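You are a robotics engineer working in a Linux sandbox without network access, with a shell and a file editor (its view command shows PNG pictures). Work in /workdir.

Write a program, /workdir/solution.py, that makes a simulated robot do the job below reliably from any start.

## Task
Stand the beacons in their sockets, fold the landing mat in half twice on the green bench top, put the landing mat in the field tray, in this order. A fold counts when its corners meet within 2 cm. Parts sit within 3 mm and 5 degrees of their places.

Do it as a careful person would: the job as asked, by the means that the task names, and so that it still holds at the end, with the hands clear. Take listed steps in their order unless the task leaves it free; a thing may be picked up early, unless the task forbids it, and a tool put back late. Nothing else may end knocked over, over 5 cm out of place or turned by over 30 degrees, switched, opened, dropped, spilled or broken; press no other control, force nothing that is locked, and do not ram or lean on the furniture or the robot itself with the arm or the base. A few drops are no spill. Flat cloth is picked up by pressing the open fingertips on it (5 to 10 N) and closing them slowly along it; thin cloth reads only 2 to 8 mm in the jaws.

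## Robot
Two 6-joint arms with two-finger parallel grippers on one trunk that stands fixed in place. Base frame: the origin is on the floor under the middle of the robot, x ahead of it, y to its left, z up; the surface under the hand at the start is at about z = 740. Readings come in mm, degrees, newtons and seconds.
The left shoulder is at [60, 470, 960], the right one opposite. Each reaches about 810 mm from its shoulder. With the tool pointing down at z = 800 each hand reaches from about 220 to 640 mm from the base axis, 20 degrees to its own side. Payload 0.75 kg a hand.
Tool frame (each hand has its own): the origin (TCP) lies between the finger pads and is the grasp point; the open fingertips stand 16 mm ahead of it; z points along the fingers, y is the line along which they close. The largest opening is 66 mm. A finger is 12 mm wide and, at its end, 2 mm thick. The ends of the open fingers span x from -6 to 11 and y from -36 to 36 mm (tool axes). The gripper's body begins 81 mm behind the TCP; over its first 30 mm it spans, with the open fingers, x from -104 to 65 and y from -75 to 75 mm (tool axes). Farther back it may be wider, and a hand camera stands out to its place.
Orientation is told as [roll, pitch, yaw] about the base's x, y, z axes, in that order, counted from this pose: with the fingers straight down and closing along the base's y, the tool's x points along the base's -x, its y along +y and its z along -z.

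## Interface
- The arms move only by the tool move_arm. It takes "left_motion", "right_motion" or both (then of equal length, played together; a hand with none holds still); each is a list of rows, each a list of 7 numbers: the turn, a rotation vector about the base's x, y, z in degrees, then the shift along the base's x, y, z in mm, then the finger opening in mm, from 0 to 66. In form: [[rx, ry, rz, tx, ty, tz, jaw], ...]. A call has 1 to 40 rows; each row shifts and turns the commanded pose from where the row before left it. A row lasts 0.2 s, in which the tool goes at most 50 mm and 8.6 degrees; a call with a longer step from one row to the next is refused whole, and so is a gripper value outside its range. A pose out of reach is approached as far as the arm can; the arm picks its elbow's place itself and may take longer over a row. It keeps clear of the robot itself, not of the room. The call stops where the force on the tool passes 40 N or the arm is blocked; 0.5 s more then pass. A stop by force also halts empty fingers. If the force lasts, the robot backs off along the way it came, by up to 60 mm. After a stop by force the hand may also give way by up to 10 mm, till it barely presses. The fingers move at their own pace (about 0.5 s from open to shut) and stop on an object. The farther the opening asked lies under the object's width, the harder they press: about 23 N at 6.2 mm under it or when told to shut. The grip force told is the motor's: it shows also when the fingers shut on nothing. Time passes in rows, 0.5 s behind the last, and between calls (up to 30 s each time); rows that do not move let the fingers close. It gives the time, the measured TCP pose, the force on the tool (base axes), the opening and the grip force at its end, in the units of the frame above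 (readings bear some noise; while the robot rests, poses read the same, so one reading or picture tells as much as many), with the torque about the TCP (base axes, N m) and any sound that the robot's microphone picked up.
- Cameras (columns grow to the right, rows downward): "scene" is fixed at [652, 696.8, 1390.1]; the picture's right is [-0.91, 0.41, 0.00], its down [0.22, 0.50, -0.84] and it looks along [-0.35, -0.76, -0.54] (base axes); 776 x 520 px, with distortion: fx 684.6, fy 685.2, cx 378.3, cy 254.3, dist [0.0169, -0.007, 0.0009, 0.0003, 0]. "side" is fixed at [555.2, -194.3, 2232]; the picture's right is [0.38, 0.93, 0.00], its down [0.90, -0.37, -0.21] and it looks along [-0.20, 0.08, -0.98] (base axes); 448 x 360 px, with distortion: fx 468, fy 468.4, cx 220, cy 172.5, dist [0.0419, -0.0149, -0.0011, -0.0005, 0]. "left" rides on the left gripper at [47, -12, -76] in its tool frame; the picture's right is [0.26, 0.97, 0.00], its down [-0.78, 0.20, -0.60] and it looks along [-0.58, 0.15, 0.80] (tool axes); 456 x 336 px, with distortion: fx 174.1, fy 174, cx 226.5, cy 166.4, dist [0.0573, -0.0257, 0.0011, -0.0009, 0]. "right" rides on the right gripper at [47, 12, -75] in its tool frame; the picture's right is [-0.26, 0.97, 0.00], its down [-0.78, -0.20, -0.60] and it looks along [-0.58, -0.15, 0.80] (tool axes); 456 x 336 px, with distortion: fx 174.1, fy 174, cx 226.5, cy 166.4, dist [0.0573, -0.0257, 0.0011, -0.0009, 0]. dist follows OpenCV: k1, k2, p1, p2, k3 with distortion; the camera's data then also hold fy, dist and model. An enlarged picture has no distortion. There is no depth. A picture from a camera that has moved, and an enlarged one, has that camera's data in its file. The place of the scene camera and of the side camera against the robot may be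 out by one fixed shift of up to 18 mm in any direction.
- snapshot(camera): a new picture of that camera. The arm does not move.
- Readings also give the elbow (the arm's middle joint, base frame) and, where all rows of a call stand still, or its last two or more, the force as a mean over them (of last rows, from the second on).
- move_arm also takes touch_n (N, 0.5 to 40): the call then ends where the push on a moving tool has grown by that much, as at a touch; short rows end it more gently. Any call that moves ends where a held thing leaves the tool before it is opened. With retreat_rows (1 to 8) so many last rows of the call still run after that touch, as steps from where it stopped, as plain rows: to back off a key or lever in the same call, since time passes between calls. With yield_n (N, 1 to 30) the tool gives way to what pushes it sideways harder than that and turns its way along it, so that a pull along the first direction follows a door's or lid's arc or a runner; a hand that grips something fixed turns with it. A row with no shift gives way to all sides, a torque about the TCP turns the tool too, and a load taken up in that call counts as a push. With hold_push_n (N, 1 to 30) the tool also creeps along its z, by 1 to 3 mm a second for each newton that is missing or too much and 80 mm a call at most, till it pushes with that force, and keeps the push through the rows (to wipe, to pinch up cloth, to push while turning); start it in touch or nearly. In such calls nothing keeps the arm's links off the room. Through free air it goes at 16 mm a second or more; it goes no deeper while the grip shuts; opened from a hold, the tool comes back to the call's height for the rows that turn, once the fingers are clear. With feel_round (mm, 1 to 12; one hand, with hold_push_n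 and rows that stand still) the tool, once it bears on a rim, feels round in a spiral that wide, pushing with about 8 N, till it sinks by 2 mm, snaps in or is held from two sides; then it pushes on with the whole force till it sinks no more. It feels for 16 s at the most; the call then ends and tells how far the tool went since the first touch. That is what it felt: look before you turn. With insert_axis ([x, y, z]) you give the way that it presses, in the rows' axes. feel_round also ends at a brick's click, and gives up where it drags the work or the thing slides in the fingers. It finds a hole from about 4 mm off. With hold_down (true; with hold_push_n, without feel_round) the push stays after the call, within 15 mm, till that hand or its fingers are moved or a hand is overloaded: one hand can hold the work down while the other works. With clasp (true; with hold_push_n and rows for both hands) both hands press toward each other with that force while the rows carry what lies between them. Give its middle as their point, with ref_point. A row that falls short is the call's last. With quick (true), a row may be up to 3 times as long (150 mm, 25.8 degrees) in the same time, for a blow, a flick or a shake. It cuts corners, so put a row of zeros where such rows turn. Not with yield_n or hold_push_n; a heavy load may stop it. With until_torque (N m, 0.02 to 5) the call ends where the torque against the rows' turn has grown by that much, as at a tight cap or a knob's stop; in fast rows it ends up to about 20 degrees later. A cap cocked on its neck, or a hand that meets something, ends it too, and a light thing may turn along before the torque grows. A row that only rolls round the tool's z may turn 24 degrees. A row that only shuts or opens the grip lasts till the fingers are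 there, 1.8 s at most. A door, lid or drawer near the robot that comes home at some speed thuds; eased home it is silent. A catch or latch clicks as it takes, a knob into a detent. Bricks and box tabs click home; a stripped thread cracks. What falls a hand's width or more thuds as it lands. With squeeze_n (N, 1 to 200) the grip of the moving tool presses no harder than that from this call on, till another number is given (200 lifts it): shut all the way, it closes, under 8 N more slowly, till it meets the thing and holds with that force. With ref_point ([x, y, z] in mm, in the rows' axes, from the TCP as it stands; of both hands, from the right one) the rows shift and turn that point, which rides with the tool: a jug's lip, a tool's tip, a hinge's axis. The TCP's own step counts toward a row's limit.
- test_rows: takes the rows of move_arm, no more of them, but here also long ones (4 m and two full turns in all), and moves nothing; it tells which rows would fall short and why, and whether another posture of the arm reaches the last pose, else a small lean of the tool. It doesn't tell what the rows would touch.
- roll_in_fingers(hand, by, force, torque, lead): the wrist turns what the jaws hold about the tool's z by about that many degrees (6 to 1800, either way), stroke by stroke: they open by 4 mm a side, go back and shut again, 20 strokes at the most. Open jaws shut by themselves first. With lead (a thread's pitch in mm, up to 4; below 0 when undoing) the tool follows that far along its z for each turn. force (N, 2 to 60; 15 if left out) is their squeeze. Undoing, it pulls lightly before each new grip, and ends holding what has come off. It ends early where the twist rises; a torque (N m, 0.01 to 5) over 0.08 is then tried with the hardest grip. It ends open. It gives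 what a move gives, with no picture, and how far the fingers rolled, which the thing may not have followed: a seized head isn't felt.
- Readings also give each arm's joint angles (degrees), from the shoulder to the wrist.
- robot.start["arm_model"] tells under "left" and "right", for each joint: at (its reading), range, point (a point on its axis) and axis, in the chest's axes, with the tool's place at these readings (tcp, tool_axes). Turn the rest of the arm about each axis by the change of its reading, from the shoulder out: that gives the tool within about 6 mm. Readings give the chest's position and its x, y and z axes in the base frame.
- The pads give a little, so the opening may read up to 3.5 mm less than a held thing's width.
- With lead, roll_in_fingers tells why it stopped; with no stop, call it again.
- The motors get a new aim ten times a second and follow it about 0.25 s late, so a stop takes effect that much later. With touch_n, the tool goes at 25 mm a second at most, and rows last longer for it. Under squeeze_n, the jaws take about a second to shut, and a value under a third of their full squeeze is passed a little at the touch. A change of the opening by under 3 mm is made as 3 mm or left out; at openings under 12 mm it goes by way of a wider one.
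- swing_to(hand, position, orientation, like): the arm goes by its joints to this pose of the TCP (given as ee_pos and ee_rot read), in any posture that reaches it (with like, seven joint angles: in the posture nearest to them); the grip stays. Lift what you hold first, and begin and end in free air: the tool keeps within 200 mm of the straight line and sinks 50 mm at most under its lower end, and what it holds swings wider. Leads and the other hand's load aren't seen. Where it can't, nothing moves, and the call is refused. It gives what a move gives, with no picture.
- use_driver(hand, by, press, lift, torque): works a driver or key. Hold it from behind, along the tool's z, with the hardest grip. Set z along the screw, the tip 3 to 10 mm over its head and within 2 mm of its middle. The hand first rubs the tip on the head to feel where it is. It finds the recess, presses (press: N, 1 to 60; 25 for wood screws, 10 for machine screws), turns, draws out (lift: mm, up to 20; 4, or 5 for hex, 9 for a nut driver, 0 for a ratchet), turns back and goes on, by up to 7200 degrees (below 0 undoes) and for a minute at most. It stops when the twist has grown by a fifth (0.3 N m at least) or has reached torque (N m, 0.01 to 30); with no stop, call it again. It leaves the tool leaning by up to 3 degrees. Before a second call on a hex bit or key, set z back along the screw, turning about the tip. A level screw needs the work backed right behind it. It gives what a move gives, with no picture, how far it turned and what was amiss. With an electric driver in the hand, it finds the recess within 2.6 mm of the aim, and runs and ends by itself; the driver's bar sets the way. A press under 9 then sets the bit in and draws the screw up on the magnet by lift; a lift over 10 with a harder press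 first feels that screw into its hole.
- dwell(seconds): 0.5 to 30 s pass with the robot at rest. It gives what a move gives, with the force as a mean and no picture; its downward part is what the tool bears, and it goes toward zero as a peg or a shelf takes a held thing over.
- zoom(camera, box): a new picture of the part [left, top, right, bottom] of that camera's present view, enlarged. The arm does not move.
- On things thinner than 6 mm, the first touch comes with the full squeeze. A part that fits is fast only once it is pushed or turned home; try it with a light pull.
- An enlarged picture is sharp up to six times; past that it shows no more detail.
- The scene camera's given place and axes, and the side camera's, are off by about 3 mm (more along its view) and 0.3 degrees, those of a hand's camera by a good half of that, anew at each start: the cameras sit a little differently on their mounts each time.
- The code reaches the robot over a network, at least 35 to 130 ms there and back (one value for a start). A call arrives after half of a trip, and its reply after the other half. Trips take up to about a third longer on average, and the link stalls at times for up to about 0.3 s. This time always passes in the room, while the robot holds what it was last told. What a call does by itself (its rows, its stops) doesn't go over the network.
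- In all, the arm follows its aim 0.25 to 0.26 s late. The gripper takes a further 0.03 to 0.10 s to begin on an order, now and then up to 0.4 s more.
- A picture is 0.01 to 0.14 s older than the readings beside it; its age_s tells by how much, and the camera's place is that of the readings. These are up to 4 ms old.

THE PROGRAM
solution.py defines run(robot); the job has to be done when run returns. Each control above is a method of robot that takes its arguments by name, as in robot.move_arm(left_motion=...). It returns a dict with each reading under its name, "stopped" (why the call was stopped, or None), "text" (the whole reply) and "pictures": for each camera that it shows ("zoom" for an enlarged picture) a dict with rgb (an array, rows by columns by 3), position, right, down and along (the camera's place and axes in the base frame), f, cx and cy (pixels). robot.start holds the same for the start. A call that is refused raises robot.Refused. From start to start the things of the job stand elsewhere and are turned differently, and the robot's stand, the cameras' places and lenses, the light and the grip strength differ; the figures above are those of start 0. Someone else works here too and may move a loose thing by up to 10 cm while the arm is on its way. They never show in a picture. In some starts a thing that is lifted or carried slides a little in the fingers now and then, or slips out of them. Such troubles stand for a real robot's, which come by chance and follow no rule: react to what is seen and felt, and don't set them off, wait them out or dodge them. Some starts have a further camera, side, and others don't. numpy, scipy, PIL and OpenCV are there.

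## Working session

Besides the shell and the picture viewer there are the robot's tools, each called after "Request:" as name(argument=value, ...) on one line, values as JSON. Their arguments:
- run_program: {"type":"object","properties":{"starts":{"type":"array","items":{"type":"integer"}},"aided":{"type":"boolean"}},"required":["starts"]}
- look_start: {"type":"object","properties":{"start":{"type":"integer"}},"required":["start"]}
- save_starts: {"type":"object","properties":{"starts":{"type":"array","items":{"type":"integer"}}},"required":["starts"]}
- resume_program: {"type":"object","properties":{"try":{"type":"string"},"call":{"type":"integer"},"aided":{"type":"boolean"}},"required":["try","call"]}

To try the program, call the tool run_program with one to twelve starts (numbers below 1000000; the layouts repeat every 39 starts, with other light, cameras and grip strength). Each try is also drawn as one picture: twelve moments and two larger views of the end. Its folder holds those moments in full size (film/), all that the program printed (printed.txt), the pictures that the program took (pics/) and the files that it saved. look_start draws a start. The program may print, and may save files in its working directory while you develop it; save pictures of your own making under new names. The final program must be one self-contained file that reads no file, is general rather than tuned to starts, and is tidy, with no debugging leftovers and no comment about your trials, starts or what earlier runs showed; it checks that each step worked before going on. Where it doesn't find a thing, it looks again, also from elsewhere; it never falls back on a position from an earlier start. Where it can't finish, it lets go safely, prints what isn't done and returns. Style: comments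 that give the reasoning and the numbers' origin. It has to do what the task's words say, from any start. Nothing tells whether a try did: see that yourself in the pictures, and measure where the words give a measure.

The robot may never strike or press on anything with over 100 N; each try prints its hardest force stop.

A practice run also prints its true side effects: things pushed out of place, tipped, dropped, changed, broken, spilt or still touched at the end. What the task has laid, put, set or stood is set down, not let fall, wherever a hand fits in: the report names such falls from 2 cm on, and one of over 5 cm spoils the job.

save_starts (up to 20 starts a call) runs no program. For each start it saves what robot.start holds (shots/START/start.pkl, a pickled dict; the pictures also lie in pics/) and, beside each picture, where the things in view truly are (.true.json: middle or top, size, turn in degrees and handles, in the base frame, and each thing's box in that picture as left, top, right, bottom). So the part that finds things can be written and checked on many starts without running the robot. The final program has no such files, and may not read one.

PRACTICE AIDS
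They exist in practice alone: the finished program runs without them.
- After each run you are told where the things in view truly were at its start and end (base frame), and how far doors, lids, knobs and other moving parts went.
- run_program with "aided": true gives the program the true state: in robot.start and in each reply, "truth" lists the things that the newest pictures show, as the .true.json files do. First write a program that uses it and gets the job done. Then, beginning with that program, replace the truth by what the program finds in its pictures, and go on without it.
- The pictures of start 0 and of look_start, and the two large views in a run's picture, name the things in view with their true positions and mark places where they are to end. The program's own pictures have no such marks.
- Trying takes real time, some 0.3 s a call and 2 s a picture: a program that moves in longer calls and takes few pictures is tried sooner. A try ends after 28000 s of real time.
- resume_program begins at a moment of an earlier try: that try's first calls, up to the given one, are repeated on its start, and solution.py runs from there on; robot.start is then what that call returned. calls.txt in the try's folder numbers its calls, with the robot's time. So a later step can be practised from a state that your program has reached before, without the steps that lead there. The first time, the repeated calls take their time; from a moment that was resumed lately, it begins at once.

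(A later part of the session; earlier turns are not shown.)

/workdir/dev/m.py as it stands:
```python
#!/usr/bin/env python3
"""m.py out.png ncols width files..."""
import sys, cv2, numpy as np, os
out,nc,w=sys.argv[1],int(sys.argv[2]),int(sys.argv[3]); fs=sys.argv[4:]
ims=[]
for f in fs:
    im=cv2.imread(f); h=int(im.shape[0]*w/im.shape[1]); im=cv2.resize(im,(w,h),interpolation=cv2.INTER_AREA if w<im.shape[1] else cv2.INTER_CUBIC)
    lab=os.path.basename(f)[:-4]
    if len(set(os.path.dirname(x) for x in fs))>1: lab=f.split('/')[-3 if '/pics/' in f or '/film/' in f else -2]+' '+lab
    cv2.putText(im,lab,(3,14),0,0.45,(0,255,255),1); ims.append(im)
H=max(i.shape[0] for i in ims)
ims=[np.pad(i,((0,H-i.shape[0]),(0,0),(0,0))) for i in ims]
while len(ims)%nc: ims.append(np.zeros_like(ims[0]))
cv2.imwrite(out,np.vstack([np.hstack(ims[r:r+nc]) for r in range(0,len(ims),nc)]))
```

```bash
cd /workdir && ls runs/015_start15/ | tr '\n' ' '; ls runs/015_start15/pics | tr '\n' ' ' | cut -c1-3000
```

```text
calls.txt d001_fit_scene.png d002_fit_right.png d003_dome.png d004_fit_right_BAD.png d005_dome.png d006_fit_right_BAD.png d007_dome.png d008_fit_right.png d009_dome.png d010_fit_right.png d011_dome.png d012_fit_right.png d013_dome.png d014_fit_right.png d015_dome.png d016_fit_right.png d017_dome.png d018_fit_right.png d019_dome.png d020_fit_right.png d021_dome.png d022_fit_right.png d023_dome.png d024_fit_right.png d025_dome.png d026_fit_right.png d027_dome.png d028_fit_right.png d029_dome.png d030_fit_right.png d031_dome.png d032_fit_right.png d033_dome.png d034_fit_right_BAD.png d035_dome.png d036_fit_right_BAD.png d037_dome.png d038_fit_right_BAD.png d039_dome.png d040_fit_right.png d041_dome.png d042_fit_right.png d043_dome.png d044_fit_right.png d045_dome.png d046_fit_right.png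 d047_dome.png d048_fit_right_BAD.png d049_dome.png d050_fit_right_BAD.png d051_dome.png d052_fit_right_BAD.png d053_dome.png d054_fit_right.png d055_dome.png d056_fit_right.png d057_dome.png d058_fit_right.png d059_dome.png d060_fit_right.png d061_dome.png d062_fit_right.png d063_dome.png d064_fit_right.png d065_dome.png d066_mat.png d067_fit_left.png d068_corner.png d069_fit_right.png d070_corner.png d071_fit_left.png d072_fit_right.png d073_mat.png d074_mat.png d075_fit_left.png d076_fit_right_BAD.png d077_mat.png d078_fit_left.png d079_fit_right.png d080_mat.png d081_fit_left.png d082_edge.png d083_fit_right.png d084_edge.png d085_fit_left.png d086_fit_right.png d087_fit_left_BAD.png d088_fit_right.png film film.png log.txt pics printed.txt solution.py 000_left.json 000_left.png 000_right.json 000_right.png 000_scene.json 000_scene.png 000_side.json 000_side.png 002_side.json 002_side.png 003_scene.json 003_scene.png 004_zoom.json 004_zoom.png 005_zoom.json 005_zoom.png 006_zoom.json 006_zoom.png 008_right.json 008_right.png 013_right.json 013_right.png 017_right.json 017_right.png 024_right.json 024_right.png 027_right.json 027_right.png 031_right.json 031_right.png 036_right.json 036_right.png 039_right.json 039_right.png 042_right.json 042_right.png 044_right.json 044_right.png 048_right.json 048_right.png 050_right.json 050_right.png 051_right.json 051_right.png 056_right.json 056_right.png 061_zoom.json 061_zoom.png 062_zoom.json 062_zoom.png 063_zoom.json 063_zoom.png 065_right.json 065_right.png 069_right.json 069_right.png 073_right.json 073_right.png 078_right.json 078_right.png 081_right.json 081_right.png 086_right.json 086_right.png 090_right.json 090_right.png 094_right.json 094_right.png 097_right.json 097_right.png 102_zoom.json 102_zoom.png 103_zoom.json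 103_zoom.png 104_zoom.json 104_zoom.png 106_right.json 106_right.png 110_right.json 110_right.png 114_right.json 114_right.png 121_right.json 121_right.png 124_right.json 124_right.png 128_right.json 128_right.png 133_right.json 133_right.png 137_right.json 137_right.png 142_right.json 142_right.png 147_zoom.json 147_zoom.png 148_zoom.json 148_zoom.png 149_zoom.json 149_zoom.png 150_zoom.json 150_zoom.png 151_zoom.json 151_zoom.png 154_left.json 154_left.png 155_right.json 155_right.png 158_left.json 158_left.png 159_right.json 159_right.png 165_left.json 165_left.png 166_right.json 166_right.png 169_left.json 169_left.png 170_right.json 170_right.png 177_zoom.json 177_zoom.png 179_zoom.json 179_zoom.png 180_zoom.json 180_zoom.png 185_zoom.json 185_zoom.png 187_zoom.json 187_zoom.png 188_zoom.json 188_zoom.png 191_left.json 191_left.png 192_right.json 192_right.png 196_left.json 196_left.png 197_right.json 197_right.png 202_zoom.json 202_zoom.png 203_zoom.json 203_zoom.png 205_left.json 205_left.png 206_right.json 206_right.png 214_zoom.json 214_zoom.png 215_zoom.json 215_zoom.png 217_left.json 217_left.png 218_right.json 218_right.png 222_left.json 222_left.png 223_right.json 223_right.png 226_left.json 226_left.png 227_right.json 227_right.png 232_left.json 232_left.png 233_right.json 233_right.png 235_zoom.json 235_zoom.png 236_left.json 236_left.png 237_right.json 237_right.png 240_zoom.json 240_zoom.png 245_zoom.json 245_zoom.png 246_zoom.json 246_zoom.png 
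```

```bash
cd /workdir && R=runs/015_start15/pics; python3 dev/m.py view/a.png 3 520 $R/177_zoom.png $R/179_zoom.png $R/180_zoom.png $R/191_left.png $R/192_right.png $R/196_left.png $R/197_right.png $R/202_zoom.png $R/203_zoom.png
```

```text
(no output)
```

View /workdir/view/a.png

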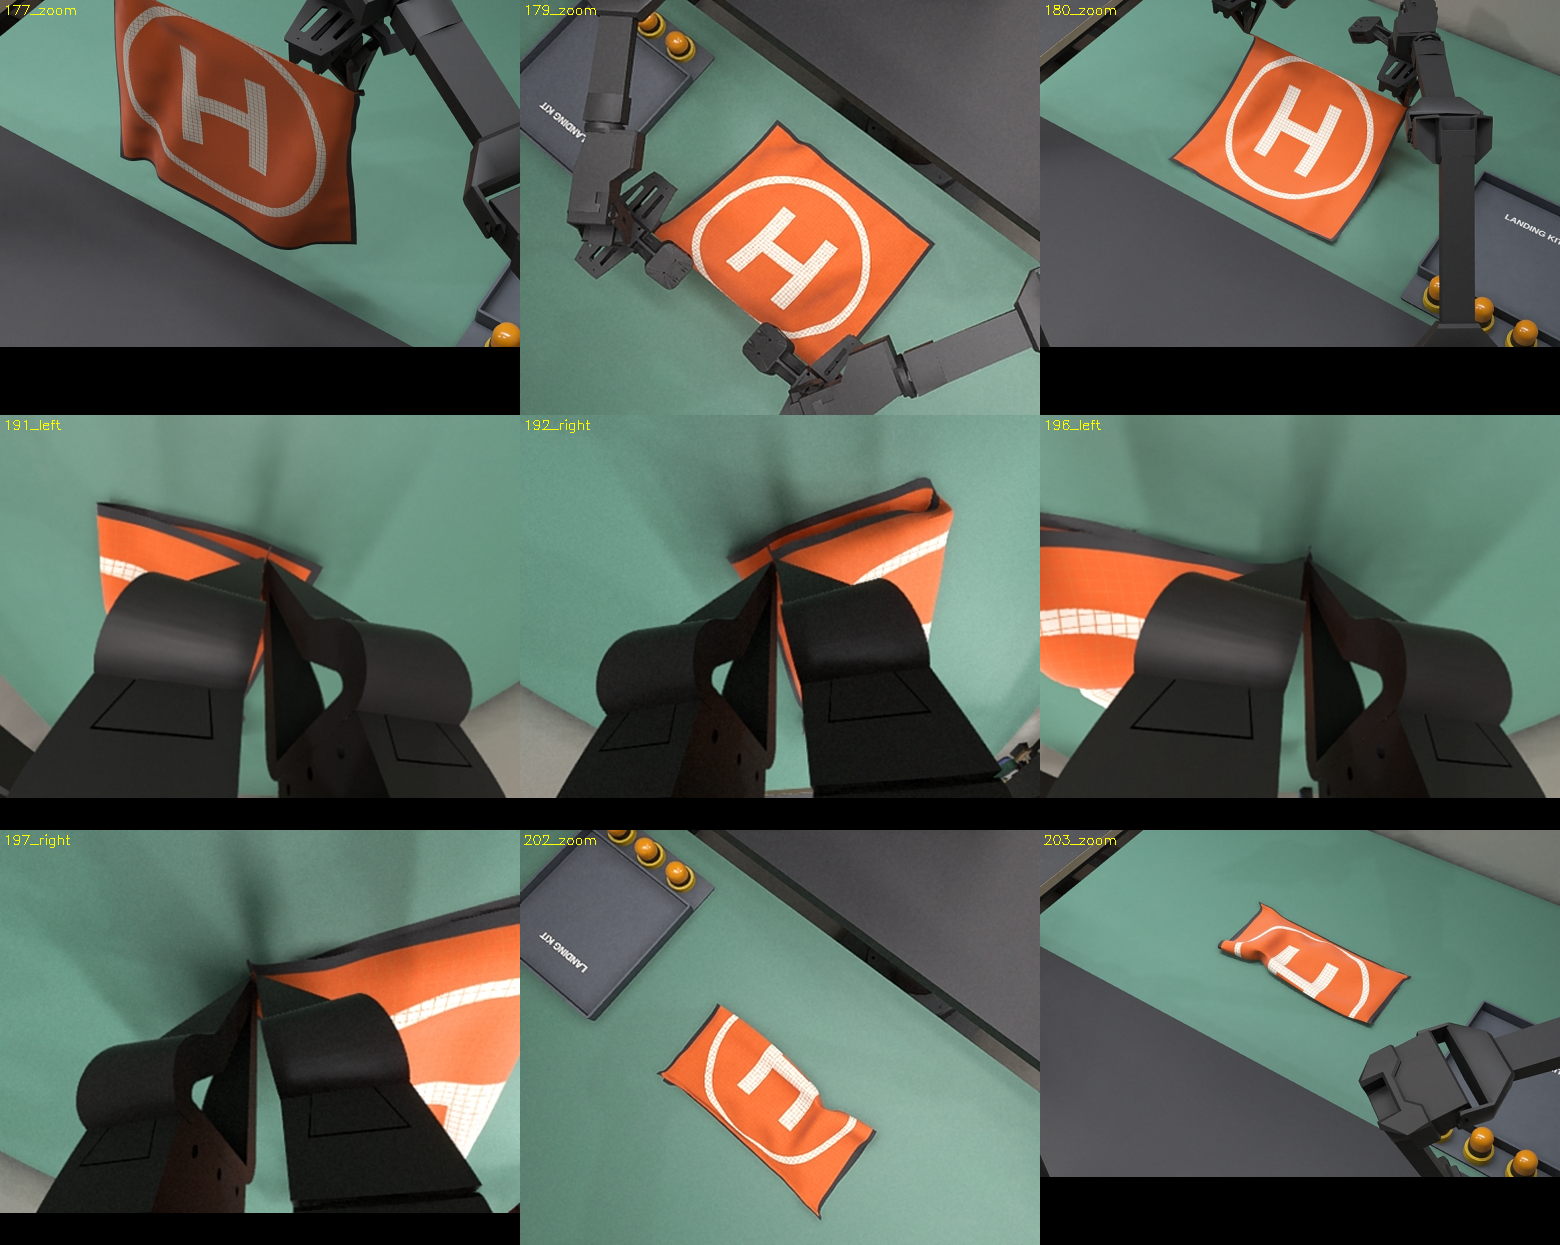

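```bash
cd /workdir && cat runs/01[567]_start*/log.txt | grep -E 'TEXT' | sed -E 's/[0-9.-]+/N/g' | cut -c1-330 | sort | uniq -c | sort -rn | head -12; grep -h PINCH runs/015_start*/log.txt | cut -c1-80; cat runs/015_start*/log.txt | grep -E '^ [0-9]+ t=' | sed -E 's/.* g[0-9]+ //' | sed -E 's/[0-9.-]+/N/g' | sort | uniq -c | sort -rn | head -20
```

```text
     28   TEXT N rows: left hand out of reach, approached as far as the arm can: row N (row N: joint N at its end (N is at the shoulder); short by N mm and N degrees) / left joints allow a turn about the tool's z of: [N, N]
      6   TEXT N rows: left joints allow a turn about the tool's z of: [N, N] / stopped in row N (left hand): the held thing left the tool; the commanded pose is now the measured one
      2   TEXT N rows: right hand out of reach, approached as far as the arm can: row N (row N: the arm would meet the robot's body; short by N mm and N degrees) / right joints allow a turn about the tool's z of: [N, N]
      2   TEXT N rows: left hand out of reach, approached as far as the arm can: row N (row N: the arm is stretched; short by N mm and N degrees) / left joints allow a turn about the tool's z of: [N, N]
PINCH 36 11 0 {'left': 1.6, 'right': 1.7}
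PINCH 40 11 0 {'left': 0.0, 'right': 1.8}
PINCH 40 11 0 {'left': 0.0}
PINCH 36 11 0 {'left': 1.5, 'right': 1.5}
PINCH 40 11 0 {'left': 1.8, 'right': 0.0}
PINCH 40 11 0 {'right': 0.0}
PINCH 36 11 0 {'left': 1.4, 'right': 1.4}
PINCH 40 11 0 {'left': 0.0, 'right': 1.8}
PINCH 40 11 0 {'left': 0.0}
PINCH 36 11 0 {'left': 1.6, 'right': 1.4}
PINCH 40 11 0 {'left': 1.7, 'right': 1.7}
PINCH 36 11 0 {'left': 1.3, 'right': 1.6}
PINCH 40 11 0 {'left': 1.6, 'right': 1.8}
PINCH 36 11 0 {'left': 1.6, 'right': 1.6}
PINCH 40 11 0 {'left': 0.0, 'right': 1.9}
PINCH 40 11 0 {'left': 0.0}
PINCH 36 11 0 {'left': 1.6, 'right': 1.4}
PINCH 40 11 0 {'left': 1.6, 'right': 1.6}
PINCH 36 11 0 {'left': 0.0, 'right': 1.6}
PINCH 36 11 0 {'left': 1.9}
PINCH 40 11 0 {'left': 1.6, 'right': 1.6}
PINCH 36 11 0 {'left': 0.0, 'right': 1.6}
PINCH 36 11 0 {'left': 1.8}
PINCH 40 11 0 {'left': 1.8, 'right': 0.0}
PINCH 40 11 0 {'right': 0.0}
PINCH 36 11 0 {'left': 0.0, 'right': 1.5}
PINCH 36 11 0 {'left': 0.0}
PINCH 36 11 0 {'left': 1.5}
PINCH 40 11 0 {'left': 1.9, 'right': 1.9}
   1169   
    102 hold_push_n  
     29 hold_push_n hold_down  
     15 hold_push_n feel_round stopped in row N (right hand): it sank and bears again, or is held from two sides; the commanded pose is now  
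      6 quick  
      3  stopped in row N (right hand): the force on the tool passed its limit at N N (the readings are from after the 
      1 hold_push_n stopped in row N (right hand): the force on the tool passed its limit at N N (the readings are from after the 
      1 hold_push_n stopped in row N (left hand): the arm was blocked (hand on the robot's body); the commanded pose is now the me 
      1  stopped in row N (right hand): the held thing left the tool; the commanded pose is now the measured one 
      1  stopped in row N (right hand): the force on the tool passed its limit at N N (the readings are from after th 
      1  stopped in row N (left hand): the held thing left the tool; the commanded pose is now the measured one 
      1  stopped in row N (left hand): the force on the tool passed its limit at N N (the readings are from after the  
      1  stopped in row N (left hand): the force on the tool passed its limit at N N (the readings are from after the 
```

```bash
cd /workdir && grep -h -B1 'PINCH 40' runs/015_start*/log.txt | cut -c1-200 | grep -v TRUE | head -40; sed -n '/^TURNED/,$p' runs/015_start0/log.txt | cut -c1-210 | head -24;  grep -h -B3 '^P ' runs/017_start*/log.txt | grep -E '^ [0-9]+ t=' | awk '{print $5}' | tr '\n' ' '
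```

```text
PINCH 40 11 0 {'left': 0.0, 'right': 1.8}
--
PINCH 40 11 0 {'left': 0.0}
--
PINCH 40 11 0 {'left': 1.8, 'right': 0.0}
--
PINCH 40 11 0 {'right': 0.0}
--
PINCH 40 11 0 {'left': 0.0, 'right': 1.8}
--
PINCH 40 11 0 {'left': 0.0}
--
PINCH 40 11 0 {'left': 1.7, 'right': 1.7}
--
PINCH 40 11 0 {'left': 1.6, 'right': 1.8}
--
PINCH 40 11 0 {'left': 0.0, 'right': 1.9}
--
PINCH 40 11 0 {'left': 0.0}
--
PINCH 40 11 0 {'left': 1.6, 'right': 1.6}
--
PINCH 40 11 0 {'left': 1.6, 'right': 1.6}
--
PINCH 40 11 0 {'left': 1.8, 'right': 0.0}
--
PINCH 40 11 0 {'right': 0.0}
--
PINCH 40 11 0 {'left': 1.9, 'right': 1.9}
TURNED [[606, -21, 740], [258, -95, 740], [284, -79, 740], [587, -12, 740]] err [19, -9, 0] [-26, -16, 0]
 181 t=203 l [251.1,46.7,843.4] [-1.8,-21.4,-80.3] F[-3,6,2] o40.0 g0 | r [267.7,-85.7,841.9] [-1.9,-28.7,98.1] F[-3,-6,3] o40.0 g0   
  fit d74 left [-1.6,0.8,0.1] [-2,-2,0] sd[0.4,0.5,0.5,2,2,2] 78/175
  edge off 0.6
  fit d76 right [-0.1,-0.0,-0.4] [2,3,1] sd[0.5,0.4,0.6,2,2,2] 103/213
  edge off -2.2
 184 t=204 l [254.9,32.9,793.2] [-0.2,-25.5,-80.7] F[0,4,4] o40.0 g0 | r [269.4,-76.1,789.9] [0.3,-25.1,99.1] F[-5,-12,4] o40.0 g0   
 185 t=205 l [253.8,35.4,775.2] [-0.0,-25.6,-81.2] F[2,2,3] o40.0 g0 | r [268.1,-74.6,772.3] [-0.2,-24.9,99.6] F[-3,-10,4] o40.0 g0   
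  fit d78 left_BAD [-0.3,0.2,-0.2] [-2,0,1] sd[1.1,0.7,1.4,2,3,3] 14/101
  fit d79 right [-0.1,-0.1,0.4] [0,0,-1] sd[1.3,0.9,1.0,2,2,1] 56/115
 188 t=206 l [253.6,35.9,773.5] [-0.1,-25.4,-80.8] F[2,2,2] o40.0 g0 | r [269.3,-73.1,769.8] [-0.6,-25.1,99.7] F[-3,-5,6] o40.0 g0   
 189 t=207 l [253.6,36.0,773.3] [-0.0,-25.4,-81.0] F[1,0,3] o40.0 g0 | r [268.6,-72.0,769.2] [-0.4,-25.5,99.2] F[2,2,3] o40.0 g0   
 190 t=208 l [252.5,35.8,772.8] [0.2,-25.2,-81.3] F[-1,2,4] o40.0 g0 | r [267.6,-74.2,767.7] [-0.1,-25.2,98.6] F[0,1,2] o40.0 g0   
 191 t=210 l [252.8,34.4,771.6] [0.5,-25.7,-81.7] F[0,8,15] o40.0 g0 | r [268.6,-72.2,758.4] [-0.7,-25.9,99.3] F[-4,-5,16] o39.4 g0 hold_push_n hold_down  
  TRUE mat [[607, -22, 740], [261, -93, 740], [286, -75, 740], [587, -12, 740]] top 767.0 open 0.33
 194 t=217 l [252.7,34.0,771.8] [0.3,-25.7,-81.7] F[-1,8,14] o0.0 g18 | r [271.1,-71.7,759.2] [-0.8,-25.9,98.9] F[-1,-2,15] o2.1 g4 hold_push_n  
 195 t=218 r [271.0,-71.6,759.1] [-0.8,-25.9,98.9] F[0,-2,17] o1.8 g23   
 196 t=219 l [249.3,41.1,781.8] [-0.3,-23.3,-81.3] F[2,-3,-6] o0.0 g18 | r [265.2,-80.5,769.6] [1.3,-23.6,98.2] F[4,5,-7] o1.8 g23   
  TRUE mat [[579, -79, 740], [271, -99, 752], [273, -87, 740], [573, -24, 741]] top 774.0 open 0.35
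  TRUE mat [[579, -79, 740], [271, -99, 752], [273, -87, 740], [573, -25, 741]] top 774.0 open 0.35
PINCH 40 11 0 {'left': 0.0, 'right': 1.8}
 199 t=220 l [251.5,37.1,837.6] [-0.0,-24.7,-80.8] F[0,0,-6] o40.0 g0   
  TRUE mat [[578, -79, 740], [270, -99, 752], [274, -88, 740], [572, -25, 741]] top 774.0 open 0.34
  fit d80 left_BAD [0.7,1.2,0.5] [1,2,-3] sd[1.0,0.5,0.8,2,3,2] 28/152
[-1.3,1.6,-80.2] [1.8,0.9,107.1] [1.0,-3.3,7.9] [1.4,1.4,8.3] [-1.6,1.3,-89.0] [-1.6,0.2,-105.3] [0.7,1.1,83.3] [0.5,-18.3,-14.0] [0.3,1.7,-14.6] [-1.7,-0.1,-111.0] [-1.9,1.2,-93.4] [1.0,1.8,98.7] [0.6,2.2,-1.9] [0.6,2.1,-1.2] [-1.7,0.5,-96.8] [-1.4,0.8,-94.3] [1.7,2.1,99.9] [0.9,-8.9,-1.1] [0.6,1.7,-2.9] [-1.1,0.5,-100.6] [-1.2,1.1,-90.8] [1.8,1.4,101.9] [1.2,-9.0,3.2] [1.3,2.0,1.2] [-1.1,0.8,-101.0] [-0.9,1.4,-78.9] [1.7,0.8,109.8] [0.7,1.4,12.9] [0.7,1.4,4.9] [-1.6,1.0,-95.9] [-1.5,1.2,-93.5] [1.8,1.8,105.0] [0.9,-3.1,-2.0] [0.8,1.8,-1.2] [-1.7,0.4,-102.2] [-1.5,1.0,-103.4] [1.0,1.7,85.8] [-0.0,-24.6,-12.0] [0.7,2.4,-15.0] [-1.6,0.2,-111.7] [-1.6,0.4,-101.9] [0.7,1.8,86.9] [0.2,-8.6,-10.4] [0.3,2.1,-13.3] [-2.0,0.3,-106.3] [-1.3,0.7,-93.9] [1.4,1.6,98.0] [1.2,2.2,2.5] [1.5,2.0,-4.4] [-1.8,1.2,-102.2] [-1.4,1.5,-83.2] [1.6,1.1,107.4] [0.6,1.0,8.4] [1.1,1.7,4.9] [-2.1,1.3,-93.9] [-1.0,0.6,-88.3] [1.8,1.2,108.0] [0.6,1.8,5.5] [0.4,1.7,0.4] [-1.7,0.4,-98.1] 
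```

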